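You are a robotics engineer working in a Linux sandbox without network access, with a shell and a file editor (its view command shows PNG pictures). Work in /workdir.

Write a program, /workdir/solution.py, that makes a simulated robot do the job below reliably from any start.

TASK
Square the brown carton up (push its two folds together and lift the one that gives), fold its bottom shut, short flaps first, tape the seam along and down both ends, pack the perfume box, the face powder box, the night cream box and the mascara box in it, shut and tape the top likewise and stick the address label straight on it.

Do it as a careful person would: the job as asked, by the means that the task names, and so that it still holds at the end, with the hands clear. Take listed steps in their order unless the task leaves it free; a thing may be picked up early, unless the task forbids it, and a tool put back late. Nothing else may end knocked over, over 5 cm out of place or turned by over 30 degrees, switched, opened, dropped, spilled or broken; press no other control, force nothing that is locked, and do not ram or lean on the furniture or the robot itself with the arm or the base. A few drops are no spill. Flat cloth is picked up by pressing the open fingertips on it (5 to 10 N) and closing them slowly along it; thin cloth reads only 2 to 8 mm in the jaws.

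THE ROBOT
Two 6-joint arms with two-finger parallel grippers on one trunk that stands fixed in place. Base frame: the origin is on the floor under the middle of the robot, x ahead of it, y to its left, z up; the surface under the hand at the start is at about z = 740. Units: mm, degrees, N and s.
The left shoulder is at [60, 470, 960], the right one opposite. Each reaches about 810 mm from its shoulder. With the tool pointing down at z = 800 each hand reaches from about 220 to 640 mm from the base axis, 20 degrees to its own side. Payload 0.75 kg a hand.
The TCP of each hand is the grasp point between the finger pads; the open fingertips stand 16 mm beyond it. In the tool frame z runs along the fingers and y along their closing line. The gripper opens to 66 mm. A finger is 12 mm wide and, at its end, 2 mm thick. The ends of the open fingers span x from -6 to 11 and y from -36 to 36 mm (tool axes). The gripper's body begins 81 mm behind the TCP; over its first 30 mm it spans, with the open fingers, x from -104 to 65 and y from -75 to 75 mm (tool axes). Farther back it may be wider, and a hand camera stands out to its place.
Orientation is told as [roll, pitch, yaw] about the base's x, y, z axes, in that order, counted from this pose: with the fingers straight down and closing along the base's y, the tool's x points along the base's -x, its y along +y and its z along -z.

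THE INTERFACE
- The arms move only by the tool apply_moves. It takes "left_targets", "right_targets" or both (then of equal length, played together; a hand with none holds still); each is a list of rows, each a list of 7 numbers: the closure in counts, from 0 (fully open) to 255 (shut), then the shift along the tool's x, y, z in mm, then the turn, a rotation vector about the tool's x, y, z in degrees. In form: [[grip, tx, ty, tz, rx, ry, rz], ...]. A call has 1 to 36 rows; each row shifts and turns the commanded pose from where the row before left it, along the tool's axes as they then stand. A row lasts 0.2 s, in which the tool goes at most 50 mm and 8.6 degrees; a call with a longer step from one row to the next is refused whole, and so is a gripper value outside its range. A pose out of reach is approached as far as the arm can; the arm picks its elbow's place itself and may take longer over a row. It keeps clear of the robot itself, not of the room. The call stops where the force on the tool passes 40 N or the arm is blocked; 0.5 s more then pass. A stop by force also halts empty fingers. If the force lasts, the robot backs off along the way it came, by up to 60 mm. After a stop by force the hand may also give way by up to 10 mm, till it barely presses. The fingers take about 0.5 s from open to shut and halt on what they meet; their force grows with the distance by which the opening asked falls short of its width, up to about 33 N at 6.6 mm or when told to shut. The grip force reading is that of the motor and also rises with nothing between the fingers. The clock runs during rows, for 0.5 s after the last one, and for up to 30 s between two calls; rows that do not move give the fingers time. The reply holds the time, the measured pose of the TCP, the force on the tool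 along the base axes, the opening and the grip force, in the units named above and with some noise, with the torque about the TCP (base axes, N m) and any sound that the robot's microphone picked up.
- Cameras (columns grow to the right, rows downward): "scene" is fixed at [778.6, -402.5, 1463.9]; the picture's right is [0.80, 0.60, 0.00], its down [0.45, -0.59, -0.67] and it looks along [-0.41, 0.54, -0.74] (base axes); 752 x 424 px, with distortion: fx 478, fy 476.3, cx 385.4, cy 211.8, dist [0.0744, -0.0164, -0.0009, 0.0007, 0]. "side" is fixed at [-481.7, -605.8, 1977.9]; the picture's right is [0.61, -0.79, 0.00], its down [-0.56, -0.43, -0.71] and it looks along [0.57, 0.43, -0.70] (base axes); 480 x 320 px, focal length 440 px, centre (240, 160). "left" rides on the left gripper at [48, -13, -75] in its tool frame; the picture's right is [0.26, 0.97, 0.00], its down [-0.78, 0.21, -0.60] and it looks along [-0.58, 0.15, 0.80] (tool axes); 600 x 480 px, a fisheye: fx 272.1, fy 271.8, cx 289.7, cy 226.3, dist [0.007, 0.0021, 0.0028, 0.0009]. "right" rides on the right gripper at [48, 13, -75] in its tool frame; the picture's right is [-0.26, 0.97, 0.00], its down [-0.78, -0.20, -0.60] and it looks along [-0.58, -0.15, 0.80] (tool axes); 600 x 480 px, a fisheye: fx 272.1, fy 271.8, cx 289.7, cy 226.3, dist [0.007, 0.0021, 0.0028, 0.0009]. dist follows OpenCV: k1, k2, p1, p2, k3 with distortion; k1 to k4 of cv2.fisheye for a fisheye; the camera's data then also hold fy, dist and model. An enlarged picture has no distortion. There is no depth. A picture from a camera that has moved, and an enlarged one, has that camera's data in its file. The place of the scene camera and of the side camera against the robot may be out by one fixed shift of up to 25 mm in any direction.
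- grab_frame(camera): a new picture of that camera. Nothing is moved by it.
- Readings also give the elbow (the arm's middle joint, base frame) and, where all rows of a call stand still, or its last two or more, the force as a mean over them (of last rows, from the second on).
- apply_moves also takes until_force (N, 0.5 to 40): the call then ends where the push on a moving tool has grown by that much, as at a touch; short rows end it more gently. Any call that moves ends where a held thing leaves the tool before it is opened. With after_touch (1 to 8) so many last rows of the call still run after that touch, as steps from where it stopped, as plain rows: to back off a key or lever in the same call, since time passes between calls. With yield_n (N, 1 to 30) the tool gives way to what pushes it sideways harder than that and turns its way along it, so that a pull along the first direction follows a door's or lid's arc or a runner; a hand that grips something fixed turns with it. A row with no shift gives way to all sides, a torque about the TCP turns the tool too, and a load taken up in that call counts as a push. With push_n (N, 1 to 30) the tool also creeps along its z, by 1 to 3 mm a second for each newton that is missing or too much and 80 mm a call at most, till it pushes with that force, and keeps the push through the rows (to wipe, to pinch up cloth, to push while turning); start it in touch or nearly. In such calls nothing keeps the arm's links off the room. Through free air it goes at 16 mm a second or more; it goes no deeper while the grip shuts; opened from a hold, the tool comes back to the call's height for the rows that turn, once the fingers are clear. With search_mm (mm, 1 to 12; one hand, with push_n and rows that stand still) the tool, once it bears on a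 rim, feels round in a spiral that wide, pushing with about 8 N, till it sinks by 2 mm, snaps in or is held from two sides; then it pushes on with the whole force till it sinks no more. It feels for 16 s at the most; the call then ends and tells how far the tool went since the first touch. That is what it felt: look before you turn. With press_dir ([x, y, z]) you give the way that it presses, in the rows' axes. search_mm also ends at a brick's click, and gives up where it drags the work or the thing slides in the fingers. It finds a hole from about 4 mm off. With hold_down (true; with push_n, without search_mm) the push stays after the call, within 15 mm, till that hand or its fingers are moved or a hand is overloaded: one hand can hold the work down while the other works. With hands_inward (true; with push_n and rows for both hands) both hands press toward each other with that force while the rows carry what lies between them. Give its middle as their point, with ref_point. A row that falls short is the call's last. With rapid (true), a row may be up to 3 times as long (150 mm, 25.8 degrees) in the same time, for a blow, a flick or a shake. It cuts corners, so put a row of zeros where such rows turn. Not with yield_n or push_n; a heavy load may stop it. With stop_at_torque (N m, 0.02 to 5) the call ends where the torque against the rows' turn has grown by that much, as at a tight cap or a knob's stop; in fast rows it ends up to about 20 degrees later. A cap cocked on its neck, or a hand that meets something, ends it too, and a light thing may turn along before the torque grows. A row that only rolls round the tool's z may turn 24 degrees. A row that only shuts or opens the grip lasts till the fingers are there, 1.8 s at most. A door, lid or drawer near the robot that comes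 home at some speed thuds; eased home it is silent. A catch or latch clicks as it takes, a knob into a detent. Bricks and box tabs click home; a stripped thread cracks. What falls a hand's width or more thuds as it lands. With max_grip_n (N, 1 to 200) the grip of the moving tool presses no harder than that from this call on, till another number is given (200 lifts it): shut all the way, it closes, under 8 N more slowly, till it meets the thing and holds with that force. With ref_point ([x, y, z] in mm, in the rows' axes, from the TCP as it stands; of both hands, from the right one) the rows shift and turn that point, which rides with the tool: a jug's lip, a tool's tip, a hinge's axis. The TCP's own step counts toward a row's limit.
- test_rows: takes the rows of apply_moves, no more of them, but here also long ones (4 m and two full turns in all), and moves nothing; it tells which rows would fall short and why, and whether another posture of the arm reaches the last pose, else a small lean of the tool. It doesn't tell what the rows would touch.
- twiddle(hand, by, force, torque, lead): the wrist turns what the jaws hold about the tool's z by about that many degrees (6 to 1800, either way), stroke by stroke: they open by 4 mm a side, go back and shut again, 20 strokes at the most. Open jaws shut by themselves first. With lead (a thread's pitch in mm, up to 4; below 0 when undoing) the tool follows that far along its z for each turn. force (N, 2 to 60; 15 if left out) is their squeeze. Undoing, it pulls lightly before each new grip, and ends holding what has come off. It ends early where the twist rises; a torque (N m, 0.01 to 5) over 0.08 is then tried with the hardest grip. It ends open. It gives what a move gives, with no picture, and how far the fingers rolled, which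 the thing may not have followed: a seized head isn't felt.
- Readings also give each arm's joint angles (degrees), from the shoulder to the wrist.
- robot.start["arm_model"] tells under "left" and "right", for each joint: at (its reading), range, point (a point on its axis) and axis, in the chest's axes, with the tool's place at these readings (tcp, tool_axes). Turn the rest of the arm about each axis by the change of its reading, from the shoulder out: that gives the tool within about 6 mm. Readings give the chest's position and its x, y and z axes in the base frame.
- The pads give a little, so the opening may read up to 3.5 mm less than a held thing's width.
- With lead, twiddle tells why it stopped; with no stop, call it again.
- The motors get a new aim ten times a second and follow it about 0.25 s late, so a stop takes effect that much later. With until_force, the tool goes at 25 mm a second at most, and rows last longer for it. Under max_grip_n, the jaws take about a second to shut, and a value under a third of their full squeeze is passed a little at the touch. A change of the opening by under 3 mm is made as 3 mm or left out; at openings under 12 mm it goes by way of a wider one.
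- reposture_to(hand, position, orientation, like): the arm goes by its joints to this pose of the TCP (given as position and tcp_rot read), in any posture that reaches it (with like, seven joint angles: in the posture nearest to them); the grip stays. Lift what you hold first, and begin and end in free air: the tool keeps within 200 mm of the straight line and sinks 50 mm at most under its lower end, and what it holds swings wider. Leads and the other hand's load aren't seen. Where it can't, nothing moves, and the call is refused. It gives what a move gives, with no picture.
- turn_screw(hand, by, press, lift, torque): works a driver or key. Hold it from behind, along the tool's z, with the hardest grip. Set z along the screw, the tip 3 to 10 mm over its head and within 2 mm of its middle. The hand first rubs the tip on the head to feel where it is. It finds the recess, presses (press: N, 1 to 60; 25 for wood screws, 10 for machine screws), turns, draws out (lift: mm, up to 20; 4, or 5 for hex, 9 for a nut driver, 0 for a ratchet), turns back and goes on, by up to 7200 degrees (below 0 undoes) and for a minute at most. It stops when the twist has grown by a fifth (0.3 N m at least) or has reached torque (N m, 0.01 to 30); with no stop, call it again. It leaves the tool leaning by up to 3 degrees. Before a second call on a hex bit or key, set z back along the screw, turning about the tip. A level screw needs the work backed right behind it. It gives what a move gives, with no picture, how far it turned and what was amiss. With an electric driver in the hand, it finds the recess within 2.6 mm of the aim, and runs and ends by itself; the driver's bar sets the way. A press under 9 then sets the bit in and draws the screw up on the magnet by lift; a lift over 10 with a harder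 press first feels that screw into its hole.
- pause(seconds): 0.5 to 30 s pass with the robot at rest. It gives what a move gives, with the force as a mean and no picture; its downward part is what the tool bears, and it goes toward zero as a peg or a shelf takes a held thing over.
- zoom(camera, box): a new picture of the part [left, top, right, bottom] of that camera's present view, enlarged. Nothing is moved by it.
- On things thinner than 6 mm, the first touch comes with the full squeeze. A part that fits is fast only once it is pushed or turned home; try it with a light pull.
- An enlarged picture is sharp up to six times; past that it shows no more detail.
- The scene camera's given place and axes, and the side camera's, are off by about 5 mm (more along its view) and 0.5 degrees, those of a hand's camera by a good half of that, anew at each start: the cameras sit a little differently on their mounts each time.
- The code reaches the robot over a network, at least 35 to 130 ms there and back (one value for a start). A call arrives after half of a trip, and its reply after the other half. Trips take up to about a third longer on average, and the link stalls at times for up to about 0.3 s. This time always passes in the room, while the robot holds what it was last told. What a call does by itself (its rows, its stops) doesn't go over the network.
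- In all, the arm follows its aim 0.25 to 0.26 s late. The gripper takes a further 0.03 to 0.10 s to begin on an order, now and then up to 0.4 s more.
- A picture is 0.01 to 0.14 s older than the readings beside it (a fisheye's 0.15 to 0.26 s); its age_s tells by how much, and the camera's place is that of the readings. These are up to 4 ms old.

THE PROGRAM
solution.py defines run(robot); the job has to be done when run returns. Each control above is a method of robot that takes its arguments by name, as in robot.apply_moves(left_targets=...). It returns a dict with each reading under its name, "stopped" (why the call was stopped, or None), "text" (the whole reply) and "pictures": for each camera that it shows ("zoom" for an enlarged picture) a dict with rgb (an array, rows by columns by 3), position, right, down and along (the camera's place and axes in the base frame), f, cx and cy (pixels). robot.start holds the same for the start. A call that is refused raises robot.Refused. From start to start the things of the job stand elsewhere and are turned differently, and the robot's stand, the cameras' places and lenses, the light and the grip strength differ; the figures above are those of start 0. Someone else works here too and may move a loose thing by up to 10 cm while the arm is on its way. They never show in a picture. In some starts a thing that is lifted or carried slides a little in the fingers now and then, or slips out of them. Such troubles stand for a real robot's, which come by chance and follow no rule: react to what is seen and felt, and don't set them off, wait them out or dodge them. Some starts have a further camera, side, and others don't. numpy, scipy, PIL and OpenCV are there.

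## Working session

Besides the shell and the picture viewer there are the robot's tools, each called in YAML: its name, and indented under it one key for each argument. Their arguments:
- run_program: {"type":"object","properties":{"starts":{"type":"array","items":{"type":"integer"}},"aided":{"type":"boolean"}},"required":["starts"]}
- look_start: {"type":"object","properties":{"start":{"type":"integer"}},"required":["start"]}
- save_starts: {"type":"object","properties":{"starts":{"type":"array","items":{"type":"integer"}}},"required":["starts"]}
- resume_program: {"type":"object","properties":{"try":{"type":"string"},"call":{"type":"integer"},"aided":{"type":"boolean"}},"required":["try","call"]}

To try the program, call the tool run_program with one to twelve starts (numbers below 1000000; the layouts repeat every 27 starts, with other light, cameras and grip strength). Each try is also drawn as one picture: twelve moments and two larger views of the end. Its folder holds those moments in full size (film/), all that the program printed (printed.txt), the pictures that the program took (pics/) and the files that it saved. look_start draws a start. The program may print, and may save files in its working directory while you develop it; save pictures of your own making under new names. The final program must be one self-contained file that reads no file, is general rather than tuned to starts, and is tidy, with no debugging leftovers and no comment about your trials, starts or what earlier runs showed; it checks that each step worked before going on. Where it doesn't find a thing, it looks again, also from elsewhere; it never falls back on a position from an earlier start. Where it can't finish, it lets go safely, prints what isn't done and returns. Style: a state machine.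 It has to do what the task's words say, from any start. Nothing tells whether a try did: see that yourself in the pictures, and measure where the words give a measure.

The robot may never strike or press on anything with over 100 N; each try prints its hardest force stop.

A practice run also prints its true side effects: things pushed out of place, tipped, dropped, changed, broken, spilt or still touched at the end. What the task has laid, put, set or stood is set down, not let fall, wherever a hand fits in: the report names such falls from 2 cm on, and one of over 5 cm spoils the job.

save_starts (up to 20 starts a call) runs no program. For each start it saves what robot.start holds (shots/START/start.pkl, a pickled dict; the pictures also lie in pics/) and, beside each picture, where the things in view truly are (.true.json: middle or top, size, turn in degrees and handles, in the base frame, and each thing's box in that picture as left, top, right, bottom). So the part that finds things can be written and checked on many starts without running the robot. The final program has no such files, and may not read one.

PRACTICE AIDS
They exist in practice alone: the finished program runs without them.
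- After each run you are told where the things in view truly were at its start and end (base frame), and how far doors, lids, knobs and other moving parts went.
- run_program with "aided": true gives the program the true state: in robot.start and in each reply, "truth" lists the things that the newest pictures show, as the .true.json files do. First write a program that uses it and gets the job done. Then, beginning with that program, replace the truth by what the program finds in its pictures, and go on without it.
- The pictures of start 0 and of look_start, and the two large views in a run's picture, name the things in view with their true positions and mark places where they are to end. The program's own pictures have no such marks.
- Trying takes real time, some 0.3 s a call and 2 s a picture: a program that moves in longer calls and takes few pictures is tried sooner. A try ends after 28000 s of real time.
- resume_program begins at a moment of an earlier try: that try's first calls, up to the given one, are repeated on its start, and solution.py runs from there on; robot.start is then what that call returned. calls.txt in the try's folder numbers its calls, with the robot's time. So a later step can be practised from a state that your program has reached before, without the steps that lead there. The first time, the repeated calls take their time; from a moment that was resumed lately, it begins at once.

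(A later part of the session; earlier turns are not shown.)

```bash
cd /workdir; sed -n 520,950p dev/p_6job.py
```

```text
            print("   edges", edges)  # DEV
            return 35 - edges * (-1, 1)

        for _ in range(5):
            ahead = np.clip(np.nan_to_num(overlaps()[1] - 5), -20, 20)
            if abs(ahead) < 1.5:
                break
            self.press({left: [(on_far_flap(88, 0, back + t * ahead), -vec(np.sign(ahead), 0, 1)) for t in np.linspace(0, 1, 8)], right: holding})
            back += ahead
        self.press({left: [(on_far_flap(92, 0, back), -down * EZ) for down in (1, 2, 3, 4)]})
        self.move(right, on_near_flap(92, 12), on_near_flap(92, 12).back(70), step=12)
        report(self, "R off")  # DEV
        if not np.all(np.abs(overlaps() - 5) < 9):
            raise Trouble("a short flap has come up")
        self.carton = self.carton.shifted(self.carton.R @ ((13 - back) * EX))
        self.see_carton([right], down=(FAR, NEAR))
        return "trap_short_flaps"

    def trap_short_flaps(self):
        """Fold the right flap far enough to keep the short ones down."""
        rig, left, right = self.rig, self.left, self.right
        start = self.flaps[RIGHT]

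        def path(lean):
            return head_on(flap_grip(RIGHT, start, lean=lean), 65) + [flap_grip(RIGHT, angle, lean=lean) for angle in (38, TRAPPING)]

        self.lean = self.enter_any(right, path, (60, 55, 50, 45, 65, 70), opening(30))
        self.move(right, path(self.lean)[1], step=10)
        rig.set_grip({right: SHUT})
        self.check_flap(right)
        self.bend_right_flap(start, TRAPPING)
        report(self, "right 65")  # DEV
        self.check_flap(right)
        rig.move(left, left.goal.shifted(15 * EZ), left.goal.shifted(95 * EZ), step=12)
        self.note_flaps(AJAR, 88, self.flaps[LEFT], 88)
        return "fold_long_flaps"

    def bend_right_flap(self, start, end):
        self.move(self.right, *[flap_grip(RIGHT, angle, lean=self.lean) for angle in np.linspace(start, end, 8)], turn=3)

    def reach_left_flap(self):
        """Bring the left hand up to the left flap; returns that flap's angle."""
        start = self.flaps[LEFT]
        self.enter(self.left, from_above(on_left_flap(start, 30), 45) + [on_left_flap(a) for a in (start, 50, 90)], SHUT)
        self.move(self.left, on_left_flap(start, 30), step=15)
        self.move(self.left, on_left_flap(start), step=5)
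        return start

    def fold_long_flaps(self):
        """Fold the left flap down, while the right hand steadies the carton by the right one and makes way with it."""
        left, right = self.left, self.right
        start = self.reach_left_flap()
        newtons = self.push_flap(left, on_left_flap, LEFT, start, max(start, 30), 2.0 if self.turned else 5.0)
        report(self, "left")  # DEV
        self.check_arrived("the left flap does not give", left)
        self.bend_right_flap(TRAPPING, 38)
        self.push_flap(left, on_left_flap, LEFT, max(start, 30), 80, newtons)
        self.press({left: [(on_left_flap(angle), -7 * EZ) for angle in (83, 87, 90)], right: [(self.carton.inv() @ right.goal, 0 * EZ)]})
        report(self, "left")  # DEV
        self.check_arrived("the left flap does not go down", left)
        self.flaps[LEFT] = HALF_OPEN
        self.carton = self.carton.shifted((right.pose.p - right.goal.p) * (1, 1, 0))
        self.let_go(right, 18, right.goal.back(70))
        report(self, "R out")  # DEV
        self.note_flaps(AJAR, 90, HALF_OPEN, 90)
        return "shut_lid"

    def press_left_flap(self):
        """Press the left flap down again, after the long flaps have been let go without tape on them."""
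        self.see_carton(self.rig.arms, down=(FAR, NEAR))
        if self.flaps[LEFT] < 25:
            self.flaps[RIGHT] = AJAR
            return "trap_short_flaps"
        keys = stepped([(self.reach_left_flap(), 0), (90, 2), (90, 7)], 6)
        self.press({self.left: [(on_left_flap(angle), -newtons * EZ) for angle, newtons in keys]})
        return "shut_lid"

    def shut_lid(self):
        """Push the right flap down and hold both long flaps with the right hand."""
        rig, left, right = self.rig, self.left, self.right
        along = self.enter_any(right, lambda x: [straddling(22, x).back(30)] + [straddling(a, x) for a in (22, 45, 70, 90)], (50, 35, 20), OPEN)
        self.move(right, straddling(22, along), step=12)
        keys = stepped([(22, 0), (45, 1), (70, 6), (90, 14), (90, 14)], 5)
        self.press({right: [(straddling(angle, along), -newtons * EZ) for angle, newtons in keys]})
        self.flaps[RIGHT] = max(self.flaps[RIGHT], HALF_OPEN)
        self.check_arrived("the flaps do not go down", right)
        rig.move(left, left.goal.back(20), left.goal.back(70), step=15)
        report(self, "held")  # DEV
        self.see_carton([left], ((30, 110), (55, 170, 30), (45, 60, -30)), ALL_FLAPS)
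        self.holding[right] = "lid"
        return "take_gun"

    # ---- taping

    def note_gun(self, pose):
        self.gun, self.room.blocks["gun"] = pose, Group(gun_blocks(pose))

    def take_gun(self):
        """Grip the tape gun as it lies, roll it upright and see how it sits in the fingers."""
        rig, left = self.rig, self.left
        for _ in range(3):
            hands = [gun @ GUN_GRIP for gun in gun_rising(self.gun, self.plan.slide(self.gun)) + [gun_aloft(self.gun)]]
            self.room.enter(left, [from_above(hands[0], 110) + hands[1:]], opening(58), ("gun", "table", "clutter"))
            place, share, _ = fit_gun([self.scout.shot(left)], place_of(self.gun))
            print("   gun", place - place_of(self.gun), round(share, 2))  # DEV
            if share > 0.5:
                break
            self.search_gun()
        else:
            raise Trouble("the tape gun does not stay in sight")
        self.note_gun(lying(place, GUN_Z))
        hands = [gun @ GUN_GRIP for gun in gun_rising(self.gun, self.plan.slide(self.gun)) + [gun_aloft(self.gun)]]
        rig.settle({left: hands[0].shifted(52 * EZ)})
        rig.move(left, hands[0], step=10)
        for force in (12, 200):
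            rig.set_grip({left: SHUT}, force)
        self.check_gun()
        self.take_up(left, "gun", hands[0], 0)
        rig.play({left: hands[1:16]})
        left.load = GUN_LOAD
        rig.move(left, *hands[16:], step=18, turn=5)
        self.slip = np.zeros(6)
        self.see_gun()
        return "start_tape"

    def search_gun(self):
        sights = self.scout.look_round([self.left], self.gun @ vec(90, 0, 0), ((10, 150), (30, 100), (25, -150)), 330)
        place, share = find_gun(sights, (self.gun.p[:2] - 150, vec(450, 350)))
        if share < 0.3:
            raise Trouble("the tape gun is not to be seen")
        self.gun_home = lying(place, GUN_Z)
        self.note_gun(self.gun_home)

    def has_gun(self):
        return 17 < self.left.width < 34

    def check_gun(self):
        if not self.has_gun():
            raise Trouble("the tape gun is not in the hand")

    @property
    def gun_grip(self):
        """The hand's pose on the gun; making up for all of its cocking would pry the fingers open."""
        return slipped(np.r_[self.slip[:5], np.clip(self.slip[5], -4, 4)])

    def see_gun(self):
        """Measure how the gun sits in the fingers."""
        self.check_gun()
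        sight, hand, best = self.scout.shot(self.left), self.left.pose, (0.5, self.slip)
        for turn, shift in product((0, -8, 8, -16, 16), (0, 4, -4)):
            x, share, _ = fit([sight], lambda x: gun_reds(hand @ slipped(x).inv()), self.slip * (1, 0, 1, 0, 1, 1) + (0, 0, shift, 0, turn, 0),
                              (3, 0.7, 3, 1.2, 6, 4), "reddish", (10, 6, 3, 2), 4.0, "not reddish")
            if share > best[0]:
                best = share, x
            if share > 0.82:
                break
        self.slip = best[1]; self.share = best[0]

    def roll(self, *keys, step=5.0, axes=EY):
        """Take the gun's roller through these keys, steering it along these axes; returns where it has got to."""
        left = self.left
        for *place, along, up in keys:
            gun = gun_at(*place, self.swing).shifted(self.steering)
            self.move(left, gun @ self.gun_grip, step=step, turn=3,
                      push=(self.carton.R @ (along * cross(gun.R[:, 2], EZ) + up * EZ), self.gun_grip.inv() @ ROLLER))
            self.see_gun()
            reached, meant = (self.carton.inv() @ hand @ slipped(self.slip).inv() @ ROLLER for hand in (left.pose, left.goal))
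            self.steering += 0.6 * axes * (np.clip(meant - reached, -13, 13) - self.steering)
            gunrep(self, vec(*place, along, up).round())  # DEV
        return reached

    def start_tape(self):
        """Lay the tape up the near end and onto the lid; it rips off the roll as it is laid, and snaps where a strip ends."""
        rig, left, right = self.rig, self.left, self.right
        paths = {swing: [self.carton @ gun_at(*key, swing) @ self.gun_grip for key in TAPING] for swing in (2, 5, 8)}
        self.swing = next((swing for swing, path in paths.items() if left.courses(path)), max(paths))
        self.room.enter(left, [paths[self.swing]], None, ("carton", "table", "clutter"))
        rig.move(right, right.goal, push=(-14 * EZ, TIP))
        self.see_gun()
        self.steering = np.zeros(3)
        self.move(left, gun_at(*TAPING[1], self.swing) @ self.gun_grip, step=12)
        rig.settle({left: left.goal}, 1.5)
        self.roll(*AGAINST_THE_END)
        rig.heard.clear()
        self.roll(UP_THE_END[0])
        del rig.heard["snap"]      # of the scrap laid as the roller came against the wall
        self.roll(*UP_THE_END[1:])
        caught = rig.heard["rip"]
        self.roll(*ONTO_THE_LID)
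        if not caught or rig.heard["snap"] and self.troubles["start_tape"] < 2:
            raise Trouble("the tape has not caught")
        return "run_tape"

    def run_tape(self):
        """With the right hand beside the seam, lay the tape along it and down the far end, and cut it."""
        rig, left, right = self.rig, self.left, self.right
        self.holding[right] = None
        rig.move(right, right.goal.shifted(15 * EZ), step=5)
        self.move(right, beside_seam().shifted(15 * EZ), beside_seam().shifted(10 * EZ), step=15)
        self.press({right: [(beside_seam().shifted(up * EZ), -newtons * EZ) for up, newtons in stepped([(10, 0), (0, 0), (0, 18)], 3)]})
        higher = np.clip(self.roll(*ALONG_THE_SEAM[:-1], step=7, axes=EX + EY)[2] - TOP, -8, 5)      # than the lid was thought to be
        self.roll(ALONG_THE_SEAM[-1], step=7)
        self.steering[[0, 2]] = 0, higher
        self.roll(OVER_THE_EDGE[0], step=4)
        while self.roll(*OVER_THE_EDGE[1:], step=4)[2] > TOP + higher - 15 and self.steering[0] < 20:
            self.steering[0] += 8      # the roller is still on the lid
        for depth in range(11, 70, 7):
            if self.roll((ENDS, LID - depth, 20, -7, -1.5), step=3)[2] < LID + higher - LEG + 5:
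                break
        self.steering[2] += max(LEG - 6 - depth, 0)
        self.roll(*CUTTING)
        self.move(left, gun_at(ENDS + 40, LID + 60, 60) @ self.gun_grip, step=15)
        print("   heard", rig.heard)  # DEV
        rig.move(right, right.goal.shifted(20 * EZ), right.goal.shifted(20 * EZ).back(60), step=12)
        return "put_gun_back"

    def put_gun_back(self):
        """Roll the gun down onto its side where it was found."""
        rig, left, gun = self.rig, self.left, self.gun_home
        then = "take_gun" if self.holding[self.right] else "check_tape"
        if self.holding[left] != "gun":
            return then
        self.see_gun()
        guns = [gun_aloft(gun)] + gun_rising(gun, self.plan.slide(gun))[::-1]
        paths = [[off_the_table(pose @ self.gun_grip.toward(GUN_GRIP, share)) for pose in guns] for share in (0, 0.5, 1)]
        hands = paths[self.room.enter(left, paths, None, ("table", "clutter"))]
        rig.move(left, hands[1].shifted(10 * EZ), *hands[2:8], step=18, turn=5)
        left.load = NO_LOAD
        rig.play({left: hands[8:]})
        self.let_go(left, 50, hands[-1].shifted(80 * EZ))
        self.note_gun(gun)
        return then

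    def check_tape(self):
        """See whether the tape runs all the way; if not, the seam is taped again."""
        sights = self.see_carton(self.rig.arms, down=ALL_FLAPS)
        with suppress(Trouble):
            sights += self.scout.look_round([self.left], self.carton @ vec(LENGTH / 2, 0, 20), ((50, 50, 150),), 200)
        near_end, seam, far_end = np.split(tape_shown(sights, self.carton, LEG - 10), (4, -4))
        if seam.any():
            self.flaps[:] = 90
        if near_end.all() and seam.all() and far_end.all():
            self.tick("shut and tape its " + ("top" if self.turned else "bottom"))
        elif self.troubles["check_tape"] < 2 or not seam.any():
            raise Trouble("the tape does not run all the way")
        return "take_label" if self.turned else "tip_over"

    # ---- turning the carton over and packing it

    def tip_over(self):
        """Take the carton between both hands and lay it on its far end."""
        rig = self.rig
        self.see_carton(rig.arms, ((30, 110),))
        start = place_of(self.carton)
        frames = [lying(start + share * (self.plan.turning - start)) @ tipping(share) for share in np.linspace(0, 1, 33)]
        along = next((x for x in (-57, -48, -39) if self.left.entries([frames[0] @ tongs(self.left, 35, x)])), -30)
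        for arm in rig.arms:
            self.room.enter(arm, [[frames[0] @ tongs(arm, 22, along), *[frame @ tongs(arm, 0, along) for frame in frames[::4]]]], opening(48))
        rig.settle({arm: frames[0] @ tongs(arm, 8, along) for arm in rig.arms}, 1.5)

        def carry(steps):
            rig.play({arm: [frame @ tongs(arm, off, along) for frame, off, _ in steps] for arm in rig.arms},
                     pushes={arm: [(-arm.side * newtons * frame.R[:, 1], TIP) for frame, _, newtons in steps] for arm in rig.arms})

        carry([(frames[0], *key) for key in stepped([(8, 0), (0, 0), (0, 12)], 4)])
        print("   tongs", [frames[0].inv() @ arm.pose @ TIP for arm in rig.arms])  # DEV
        if abs(np.linalg.norm(self.left.pose @ TIP - self.right.pose @ TIP) - WIDTH - 2 * CARD) > 12:
            raise Trouble("the carton is not between the hands")
        carry([(frame, 0, 12) for frame in frames + frames[-1:]])
        print("   tongs", [frames[-1].inv() @ arm.pose @ TIP for arm in rig.arms])  # DEV
        carry([(frames[-1], *key) for key in stepped([(0, 12), (0, 0), (22, 0)], 4)])
        self.stance = righting(0)
        self.carton = lying(self.plan.turning) @ self.stance
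        self.note_flaps(0, 0, 0, 0)
        return "set_upright"

    def set_upright(self):
        """Take the carton by a top flap and stand it on its bottom."""
        rig, left = self.rig, self.left
        self.see_carton(rig.arms, ((30, 110), (45, 170, 30)))
        start, grip = place_of(self.carton @ self.stance.inv()), righting_grip(self.flaps[LEFT])
        hands = [lying(start + share * (self.plan.station - start)) @ righting(share) @ grip for share in np.linspace(0, 1, 33)]
        self.room.enter(left, [[hands[0].back(50), *hands[::4]]], opening(40))
        rig.move(left, hands[0], step=10)
        rig.set_grip({left: SHUT})
        self.check_flap(left)
        rig.play({left: hands})
        self.check_flap(left)
        self.stance = Pose(ON_BOTTOM * EZ)
        self.carton = lying(self.plan.station) @ self.stance
        self.move(left, grip, push=(-2 * EZ, TIP))
        report(self, "upright")  # DEV
        self.note_flaps(*self.flaps)
        self.spread_flaps()
        return "pack"

    def spread_flaps(self):
        """Bend both long flaps outward, to make room for the hand; the left hand has hold of the left one."""
        left, right, start = self.left, self.right, self.flaps[RIGHT]
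        self.enter(right, from_above(spreading(start, 18), 55) + [spreading(angle) for angle in (start, WIDE, SPREAD)], SHUT)
        self.move(right, spreading(start, 18), step=12)
        self.move(right, spreading(start), step=4)
        self.push_flap(right, spreading, RIGHT, start, SPREAD, -5.0)
        report(self, "right out")  # DEV
        self.press({left: [(righting_grip(angle), -2 * EZ) for angle in np.linspace(self.flaps[LEFT], SPREAD - 10, 18)]})
        report(self, "left out")  # DEV
        easing = np.linspace(0, 1, 10)
        self.press({left: [(righting_grip(angle), 0 * EZ) for angle in SPREAD + easing * (WIDE - SPREAD)],
                    right: [(spreading(SPREAD + t * (WIDE - SPREAD), 12 * t), 0 * EZ) for t in easing]})
        self.move(right, spreading(WIDE, 12).shifted(50 * EZ), step=12)
        self.let_go(left, 30, self.carton @ righting_grip(WIDE).back(70))
        self.note_flaps(WIDE, 0, WIDE, 0)

    def pack(self):
        """Put the next box into the carton."""
        name = self.sought = next((name for name in PACKING if name in self.boxes), None)
        if name is None:
            return "crease_flaps"
        box, along = self.boxes[name], PACKING[name][0]
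        if not self.piles:
            self.see_carton(self.rig.arms)
        if self.plan.packing_room(box) < -3:
            self.count_stroke("there is no room to take the " + name)
            return self.fetch(box)
        foot = self.carton @ Pose((along, 0, FLOOR + max(self.piles[along], 17 - box.size[2] / 2)))
        self.take_box(self.left, box, [packing_grip(box, turn) for turn in box.turns])
        self.set_box(self.left, box.at(place_of(foot), foot.p[2]), packing_grip(box), self.carton.p[2] + 135 - foot.p[2])
        if not self.note_packed(name, self.scout.shot(self.left)):
            raise Trouble("the %s is not in the carton" % name)
        return "pack"

    def note_packed(self, name, sight):
        """Whether the picture shows this box inside the carton; if so, it is ticked off."""
        box, inside = self.boxes[name], self.carton @ level((-85, -55), (170, 110), 4.0, 0)
        shown = sight.shows(box.colour, inside) * (sight.pick(sight.hidden, sight.project(inside)) == 0)
        print("   inside", name, round(16 * shown.sum() / box.size[0] / box.size[1], 2))  # DEV
        if 4.0 ** 2 * shown.sum() < 0.5 * box.size[0] * box.size[1]:
            return False
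        self.piles[PACKING[name][0]] += box.size[2]
        del self.boxes[name], self.room.blocks[name]
        self.tick("pack the " + name)
        return True

    # ---- the label

    def see_label(self):
        """Measure where the label hangs off its feeder, which may have been moved."""
        middle = vec(*self.label[:2], LABEL_Z)
        sights = self.scout.look_round([self.right], middle, ((15, 150), (30, 100)), 230)
        place, share, _ = fit_label(sights, self.label)
        print("   label", place - self.label, round(share, 2))  # DEV
        if share < 0.4:
            sights += self.scout.look_round([self.right], middle, ((10, 150), (35, 100), (35, -150), (35, 40)), 300)
            place, share = find_label(sights, (middle[:2] - 170, vec(340, 340)))
        if share < 0.25:
            raise Trouble("the label is not to be seen")
        self.label = place
        self.room.blocks["feeder"] = Group(feeder_blocks(place))

    def take_label(self):
        """Pinch the edge of the label that stands off the feeder, and peel it up."""
        rig, right = self.rig, self.right
        if self.holding[right]:
            return "lay_label"
        self.see_label()
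        label = lying(self.label, LABEL_Z)
        ways = [(lean, *way) for way in product((0, 20, -20), (1, -1)) for lean in (18, 26)
                if right.courses([self.carton @ hand for hand in labelling(label_grip(0, *way))])]
        paths = [[*head_on(label @ label_grip(*way), 50), label @ label_grip(*way, 45)] for way in ways]
        rank = self.room.enter(right, paths, opening(24), ("feeder",))
        self.label_grip, (_, hand, lifted) = label_grip(0, *ways[rank][1:]), paths[rank]
        rig.settle({right: hand.back(25)})
        rig.move(right, hand, step=6)
        rig.set_grip({right: SHUT})
        rig.move(right, hand.shifted(10 * EZ), step=3)
        rig.move(right, lifted, step=6)
        self.holding[right], self.room.carried[right] = "label", placed(hand.inv(), balls_of([Block(label, LABEL)]))
        return "lay_label"

    def lay_label(self):
        """Lay the label's far edge on the lid, press it on with the left hand and slide the right one out."""
        rig, left, right = self.rig, self.left, self.right
        hands = labelling(self.label_grip)
        self.enter(right, hands, None)
        rig.settle({right: self.carton @ hands[1]})
        held = right.pose @ self.label_grip.inv()
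        sights = self.scout.look_round([left], held.p, ((20, 60), (25, 120)), 220)
        x, share, _ = fit(sights, lambda x: [Block(held @ Pose(x[:3], rot(x[3:])), LABEL)], np.zeros(6), (4, 4, 2, 2, 8, 10),
                          "white", (12, 6, 3), 3.0, "not white")
        print("   label in hand", x, round(share, 2))  # DEV
        if share < 0.3:
            self.holding[right] = None
            raise Trouble("the label is not in the hand")
        _, over, down, out = labelling(lying(x[[0, 1, 5]], 0).inv() @ self.label_grip)
        rig.settle({right: self.carton @ over})
        self.move(right, down, step=3)
        self.swing = self.enter_any(left, lambda swing: [on_label(-10, height, swing) for height in (60, 0)], (0, 15, 30, 45), opening(36))
        self.dab(-10)
        self.let_go(right, 6, self.carton @ out, step=4)
        return "press_label"

    def dab(self, along):
        """Press the label on with both left fingertips."""
        left = self.left
        self.rig.move(left, left.goal.shifted(max(self.carton.p[2] + LID + 28 - left.goal.p[2], 0) * EZ), step=5)
        self.rig.settle({left: self.carton @ on_label(along, 12, self.swing)}, 1.5)
        self.press({left: [(on_label(along, up, self.swing), -newtons * EZ) for up, newtons in stepped([(12, 0), (0, 0), (0, 10)], 4)]})

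    def press_label(self):
        for along in (2, 14):
            self.dab(along)
        self.move(self.left, on_label(along, 50, self.swing), step=10)
        return "check_label"

    def check_label(self):
        goal = self.carton @ LABEL_PLACE
        self.scout.park(self.right)
        sights = self.scout.look_round([self.left], goal.p, ((15, 60), (20, 130)), 220)
        place, share, _ = fit_label(sights, place_of(goal), goal.p[2], (14, 7, 3))
        print("   label on lid", place - place_of(goal), round(share, 2)); labelrep(self, "end")  # DEV
        if share < 0.6 or abs(place[2] - place_of(goal)[2]) > 6:
            raise Trouble("the label does not lie straight on the lid")
        self.tick("stick the label straight on it")
        return "finish"


def run(robot):
    job = Job(robot)
    while job.state != "done":
        job.advance()
    print("Not done: " + "; ".join(job.to_do) if job.to_do else "The carton is packed, taped and labelled.")
```

```bash
cd /workdir; cat dev/core.py
```

```text
import re
from collections import Counter
from contextlib import suppress
from itertools import product

import cv2
import numpy as np
from scipy.ndimage import binary_opening, distance_transform_edt, map_coordinates
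from scipy.optimize import least_squares
from scipy.spatial.distance import cdist
from scipy.spatial.transform import Rotation

TABLE = 740.0
EX, EY, EZ = np.eye(3)
TOOL_DOWN = np.diag([-1.0, 1.0, -1.0])
STRETCHED = 12.0    # rows stall where the wrist is bent less than this
NO_LOAD = 0.0, np.zeros(3)      # a load's mass and its middle in the tool's frame


class Trouble(Exception):
    """A step did not work."""


class Stopped(Trouble):
    """An arm was stopped on its way."""


# ---------------------------------------------------------------- geometry

def vec(*a):
    return np.array(a if len(a) > 1 else a[0], float)


def unit(v):
    v = vec(v)
    return v / np.linalg.norm(v)


def cross(a, b):
    return np.array([a[1] * b[2] - a[2] * b[1], a[2] * b[0] - a[0] * b[2], a[0] * b[1] - a[1] * b[0]])


def rot(v):
    """Rotation matrix of a rotation vector in degrees."""
    return cv2.Rodrigues(np.radians(vec(v)))[0]


def rotvec(R):
    return Rotation.from_matrix(R).as_rotvec(degrees=True)


def tool_axes(z, x=None, y=None):
    """Tool orientation from the fingers' direction and a rough x or y axis."""
    z = unit(z)
    if x is None:
        x = cross(vec(y), z)
    x = unit(vec(x) - z * (vec(x) @ z))
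    return np.stack([x, cross(z, x), z], 1)


def sind(a):
    return np.sin(np.radians(a))


def cosd(a):
    return np.cos(np.radians(a))


def wrap(a, period=360.0):
    return (a + period / 2) % period - period / 2


class Pose:
    """A place and an orientation."""

    def __init__(self, p=(0, 0, 0), R=None):
        self.p = vec(p)
        self.R = np.eye(3) if R is None else R

    def __matmul__(self, o):
        if isinstance(o, Pose):
            return Pose(self.p + self.R @ o.p, self.R @ o.R)
        return vec(o) @ self.R.T + self.p

    def inv(self):
        return Pose(-self.R.T @ self.p, self.R.T)

    def shifted(self, d):
        return Pose(self.p + vec(d), self.R)

    def back(self, d):
        return Pose(self.p - d * self.R[:, 2], self.R)

    def turned(self, v, about):
        Q = rot(v)
        return Pose(vec(about) + Q @ (self.p - vec(about)), Q @ self.R)

    def toward(self, o, t):
        return Pose(self.p + t * (o.p - self.p), rot(t * rotvec(o.R @ self.R.T)) @ self.R)

    def gap(self, o):
        return np.linalg.norm(o.p - self.p), np.linalg.norm(rotvec(o.R @ self.R.T))


# ---------------------------------------------------------------- arms

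class Arm:
    """One arm: kinematics, its joints' give and friction, and where it was last told to be."""

    JOINTS = [0, 1, 3, 4, 5, 6]
    GIVE = vec(0.68, 0.22, 0.2, 0.9, 0.45, 4.8)          # degrees per N m

    def __init__(self, name, start):
        m, chest = start["arm_model"][name], vec(start["chest position"])
        self.name, self.side = name, 1 if name == "left" else -1
        self.at = vec(m["at"])[self.JOINTS]
        self.limits = vec(m["range"])[self.JOINTS]
        self.points = vec(m["point"])[self.JOINTS] + chest
        self.axes = np.array([unit(m["axis"][i]) for i in self.JOINTS])
        u, _, vt = np.linalg.svd(vec(m["tool_axes"]).T)
        self.home = Pose(vec(m["tcp"]) + chest, u @ vt)
        self.lengths = np.linalg.norm(np.diff([*self.points[[1, 2, 4]], self.home.p], axis=0), axis=1)
        self.offset = np.zeros(6)    # true joint angles less those read
        self.skew = np.zeros(6)      # how the camera sits off its given place
        self.table_tone = vec(-0.26, 0.03, 5.05)
        self.load = NO_LOAD
        self.grip = 0
        self.friction = vec(0.1, 0.65, 0.39, 0.14, 0.17, 0.17)      # degrees by which a moving joint trails
        self.lag = np.zeros(6)      # the way each joint last moved
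        self.trim = np.zeros(6)
        self.read(start)
        self.guess_aim()
        self.q_goal = self.q + self.offset

    def chain(self, q):
        R, t, points, axes = np.eye(3), np.zeros(3), np.empty((6, 3)), np.empty((6, 3))
        turn = self.axes * np.radians(q - self.at)[:, None]
        for i in range(6):
            points[i], axes[i] = R @ self.points[i] + t, R @ self.axes[i]
            R = R @ cv2.Rodrigues(turn[i])[0]
            t = points[i] - R @ self.points[i]
        return Pose(R @ self.home.p + t, R @ self.home.R), points, axes

    def fk(self, q):
        return self.chain(q)[0]

    def ik(self, goal, q, rounds=40):
        """Joint angles for a pose, from a first guess, and by how much they miss it."""
        q = vec(q)
        for _ in range(rounds):
            pose, points, axes = self.chain(q)
            e = np.concatenate([goal.p - pose.p, 200 * np.radians(rotvec(goal.R @ pose.R.T))])
            if e @ e < 0.002:
                break
            J = np.vstack([np.cross(axes, pose.p - points).T, 200 * axes.T])
            d = np.degrees(J.T @ np.linalg.solve(J @ J.T + 30 * np.eye(6), e))
            q = np.clip(q + d * min(1, 20 / np.abs(d).max()), *self.limits.T)
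        return q, np.linalg.norm(e)

    def wrist(self, goal):
        """From the shoulder to the wrist, for this pose of the tool."""
        return goal.back(self.lengths[2]).p - self.points[1]

    def slack(self, goal):
        """How much reach is left at this pose, before the elbow is straight or the shoulder on its stop."""
        (a, b, _), w = self.lengths, self.wrist(goal)
        lowest = 78.7 - (self.limits[1, 1] - 3)
        elbow = a * vec(cosd(lowest), sind(lowest))
        far = b - np.linalg.norm((np.hypot(*w[:2]), w[2]) - elbow) if w[2] < elbow[1] else np.inf
        return min(a + b - np.linalg.norm(w), far)

    def postures(self, goal):
        """The joint angles that reach a pose with the elbow up: one set for each way of the wrist."""
        (a, b, _), w = self.lengths, self.wrist(goal)
        d = np.linalg.norm(w)
        if not 80 < d < a + b - 1:
            return []
        rise = np.degrees(np.arcsin(w[2] / d))
        upper = rise + np.degrees(np.arccos((a * a + d * d - b * b) / (2 * a * d)))
        fore = rise - np.degrees(np.arccos((b * b + d * d - a * a) / (2 * b * d)))
        heading = np.degrees(np.arctan2(w[1], w[0]))
        M = (rot(heading * EZ) @ rot(-fore * EY)).T @ goal.R @ rot(-90 * EY)
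        roll, pitch, twist = np.degrees([np.arctan2(M[1, 0], -M[2, 0]), np.arccos(np.clip(M[0, 0], -1, 1)),
                                         np.arctan2(M[0, 1], M[0, 2])])
        out = []
        for sign, half in ((1, 0), (-1, 180)):
            q = vec(-self.side * heading, 78.7 - upper, 11.3 + upper - fore,
                    wrap(half - self.side * roll), sign * pitch, wrap(half - self.side * twist))
            if np.all(q > self.limits[:, 0]) and np.all(q < self.limits[:, 1]):
                out.append(q)
        return out

    def follow(self, poses, q):
        """The joint angles along a path, beginning near q; None if the arm cannot follow it."""
        out = []
        for pose in poses:
            q_new, miss = self.ik(pose, q, 12)
            if miss > 1 or (out and np.abs(q_new - q).max() > 25):
                return None
            q = q_new
            out.append(q)
        return np.array(out)

    def entries(self, poses):
        """The ways in which the arm can follow a path, the one with the least swing first."""
        ways = [self.follow(poses, q) for q in self.postures(poses[0]) if not self.laden or q[4] * self.q_goal[4] > 0]
        ways = [w for w in ways if w is not None and np.abs(w[:, 4]).min() > STRETCHED + 2
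                and np.all(np.abs(vec(w, w - self.offset) - self.limits.mean(1)) < np.ptp(self.limits, axis=1) / 2 - 3)]
        return sorted(ways, key=lambda w: np.abs(w[0] - self.q_goal).sum() + np.abs(np.diff(w, axis=0)).sum())

    def courses(self, ways):
        """The same for straight legs through these poses, if they leave some reach to spare."""
        return self.entries(dense(ways)) if all(self.slack(pose) > 8 for pose in ways) else []

    @property
    def laden(self):
        """Whether the load is so heavy that the wrist has to keep its way of bending, and the hand its tilt."""
        return self.load[0] > 0

    def read(self, reply):
        n = self.name
        turn = Rotation.from_euler("xyz", reply[n + "_tcp_rot"], degrees=True).as_matrix()
        self.reading = Pose(reply[n + "_position"], turn @ TOOL_DOWN)
        self.q = self.ik(self.reading, vec(reply[n + "_joint angles"])[self.JOINTS], 3)[0]
        self.width = reply[n + "_width"]
        self.force = vec(reply.get(n + "_mean force", reply[n + "_contact_force"]))
        self.moment = vec(reply[n + "_moment"])

    @property
    def pose(self):
        """Where the tool truly is."""
        return self.fk(self.q + self.offset)

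    def sag(self, q, push=None):
        """How far the joints give under the arm's weight, its load and a push of the tool."""
        pose, P, axes = self.chain(q)
        weights = [(0.4 * P[1] + 0.6 * P[2], 0.48, 2), (0.4 * P[2] + 0.6 * P[3], 0.2, 3),
                   (0.4 * P[3] + 0.6 * P[4], 0.25, 4), (P[5], 0.07, 5), (pose.back(110).p, 0.42, 6),
                   (pose @ self.load[1], self.load[0], 6)]
        forces = [(at, -9.81 * kg * EZ, n) for at, kg, n in weights]
        if push is not None:
            forces.append((pose @ push[1], -vec(push[0]), 6))
        torque = np.zeros(6)
        for at, f, n in forces:
            torque[:n] += np.sum(axes[:n] * np.cross(at - P[:n], f), 1) / 1000
        return self.GIVE * torque

    def solve(self, track):
        """The joint angles for a track of poses or joint angles, from where the arm is."""
        q, out = self.q_goal, []
        for goal in track:
            q, miss = self.ik(goal, q) if isinstance(goal, Pose) else (goal, 0)
            if miss > 6:
                raise Trouble("the %s arm does not reach %s" % (self.name, goal.p.round()))
            out.append(q)
        return out

    def rows(self, angles, grips, pushes):
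        """Rows that take the true arm through these joint angles; notes the new aim."""
        q, rows = self.q_goal, []
        for q_new, grip, push in zip(angles, grips, pushes):
            self.lag = np.clip(self.lag + (q_new - q) / 0.12, -1, 1)
            q = q_new
            self.q_aim = q - self.offset - self.sag(q, push) + self.friction * self.lag + self.trim
            aim = self.fk(self.q_aim)
            step = self.aim.inv() @ aim
            shift, turn = step.p, rotvec(step.R)
            scale = min(1, 49.5 / max(np.linalg.norm(shift), 1e-6), 8.5 / max(np.linalg.norm(turn), 1e-6))
            self.aim = self.aim @ Pose(shift * scale, rot(turn * scale))
            self.grip = self.grip if grip is None else grip
            rows.append([int(self.grip)] + (np.r_[shift, turn] * scale).tolist())
        self.q_goal = q
        return rows

    def learn(self):
        """After a move through free air, put what is left of the miss down to trim and friction."""
        miss = self.q_goal - self.offset - self.q
        if np.abs(miss).max() < 2.5:
            print("   learn", self.name, (miss * 100).round(), self.lag, (self.trim * 100).round(), (self.friction * 100).round()) if LOUD else 0  # DEV
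            moved = np.abs(self.lag) == 1
            self.trim = np.clip(self.trim + 0.5 * miss * moved, -1.5, 1.5)
            self.friction = np.clip(self.friction + 0.25 * miss * moved * self.lag, 0, 1.5)
            self.lag = np.where(np.abs(miss) > 0.05, np.sign(miss), self.lag)

    def guess_aim(self):
        """Work out the aim from the force that the motors report."""
        pose, P, axes = self.chain(self.q)
        torque = np.sum(axes * (np.cross(pose.p - P, self.force) / 1000 + self.moment), 1)
        self.q_aim = self.q - self.sag(self.q) - self.GIVE * torque
        self.aim = self.fk(self.q_aim)
        self.q_goal, self.lag = self.q + self.offset, np.zeros(6)

    @property
    def goal(self):
        """Where the tool was last sent."""
        return self.fk(self.q_goal)


def sample(start, ways, step, turn=6.0):
    """Poses along straight legs through the ways, at most so far apart."""
    out = []
    for way in ways:
        mm, deg = start.gap(way)
        n = max(1, int(np.ceil(max(mm / step, deg / turn))))
        out += [start.toward(way, (i + 1) / n) for i in range(n)]
        start = way
    return out


def dense(ways, step=25.0):
    return [ways[0]] + sample(ways[0], ways[1:], step, 8.0)


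class Rig:
    """Both arms, moved in true coordinates."""

    def __init__(self, robot):
        self.robot = robot
        self.left, self.right = Arm("left", robot.start), Arm("right", robot.start)
        self.arms = (self.left, self.right)
        self.heard = Counter()

    def note(self, reply):
        for line in reply["text"].splitlines():
            if line.startswith("heard"):
                self.heard.update(re.findall("[a-z]+", line))
        for arm in self.arms:
            arm.read(reply)
        return reply

    def send(self, **arguments):
        stopped = self.note(self.robot.apply_moves(**arguments))["stopped"]
        if stopped:
            self.regain(stopped, *self.arms)

    def play(self, tracks, grips=None, pushes=None, free=False, **options):
        """Play lists of poses, one pose a row, on one or both arms."""
        n = max(len(t) for t in tracks.values())

        def padded(items):
            items = items if isinstance(items, list) else [items]
            return items + items[-1:] * (n - len(items))

        angles = {arm: arm.solve(padded(track)) for arm, track in tracks.items()}
        rows = {arm: arm.rows(qs, padded((grips or {}).get(arm)), padded((pushes or {}).get(arm)))
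                for arm, qs in angles.items()}
        for i in range(0, n, 36):
            targets = {arm.name + "_targets": r[i:i + 36] for arm, r in rows.items()}
            self.send(**targets, **options)
        if free:
            for arm in tracks:
                arm.learn()

    def regain(self, why, *arms):
        """After a stop, find out what these arms now aim at."""
        self.note(self.robot.pause(seconds=0.8))
        for arm in arms:
            arm.guess_aim()
        raise Trouble(why) if "left the tool" in why else Stopped(why)

    def move(self, arm, *ways, step=30.0, turn=6.0, grip=None, push=None, **options):
        self.play({arm: sample(arm.goal, ways, step, turn)}, {arm: grip}, {arm: push}, **options)

    def move_all(self, ways, step=30.0, turn=6.0, **options):
        self.play({arm: sample(arm.goal, way, step, turn) for arm, way in ways.items()}, **options)

    def settle(self, goals, within=1.0):
        """Go to these poses in free air and take out what the joints' friction leaves."""
        for _ in range(4):
            self.move_all({arm: [goal] for arm, goal in goals.items()}, 15.0, free=True)
            if all(arm.pose.gap(goal)[0] < within for arm, goal in goals.items()):
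                break
        for arm in goals:
            self.confirm(arm, 12)

    def swing(self, arm, q, grip=None):
        """Go to these joint angles, all joints turning evenly."""
        line = np.linspace(arm.q_goal, q, 41)
        stretched = np.flatnonzero(np.abs(line[:, 4]) < STRETCHED)
        if len(stretched):
            first, last = line[np.clip(stretched[[0, -1]] + (-1, 1), 0, 40)]
            self.glide(arm, first, grip)
            for stop in np.linspace(first, last, int(np.abs(last - first).max() / 60) + 2)[1:]:
                self.reposture(arm, stop)
        self.glide(arm, q, grip)

    def glide(self, arm, q, grip):
        n = int(np.abs(q - arm.q_goal).sum() / 3) + 2
        track, last = [], arm.q_goal
        for t in np.linspace(0, 1, n)[1:]:
            here = arm.q_goal + t * (q - arm.q_goal)
            mm, deg = arm.fk(last).gap(arm.fk(here))
            if mm > 25 or deg > 4.5 or np.abs(here - last).max() > 5 or t == 1:
                track.append(here)
                last = here
        self.play({arm: track}, {arm: grip}, free=True)
        self.confirm(arm)

    def reposture(self, arm, q):
        """Take the wrist through its stretched position, where rows would stall."""
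        arm.rows([q], [None], [None])
        arm.aim = arm.fk(arm.q_aim)
        turn = Rotation.from_matrix(arm.aim.R @ TOOL_DOWN).as_euler("xyz", degrees=True)
        try:
            self.note(self.robot.reposture_to(hand=arm.name, position=arm.aim.p.tolist(), orientation=turn.tolist(),
                                              like=np.insert(arm.q_aim, 2, 0).tolist()))
        except self.robot.Refused as why:
            self.regain(str(why), arm)
        self.confirm(arm)

    def confirm(self, arm, within=20.0):
        mm, deg = arm.pose.gap(arm.goal)
        if mm > within or deg > 12 or np.abs(arm.q + arm.offset - arm.q_goal).max() > 20:
            self.regain("the %s arm is not where it was sent" % arm.name, arm)

    def set_grip(self, grips, force=200):
        """Open or shut the fingers, pressing no harder than the force."""
        for arm, grip in grips.items():
            arm.grip = grip
        rows = {arm.name + "_targets": [[int(grip), 0, 0, 0, 0, 0, 0]] for arm, grip in grips.items()}
        self.send(**rows, max_grip_n=force)


def opening(width):
    """The grip value for an opening in mm."""
    return round(255 * (1 - min(width, 66) / 66))
```

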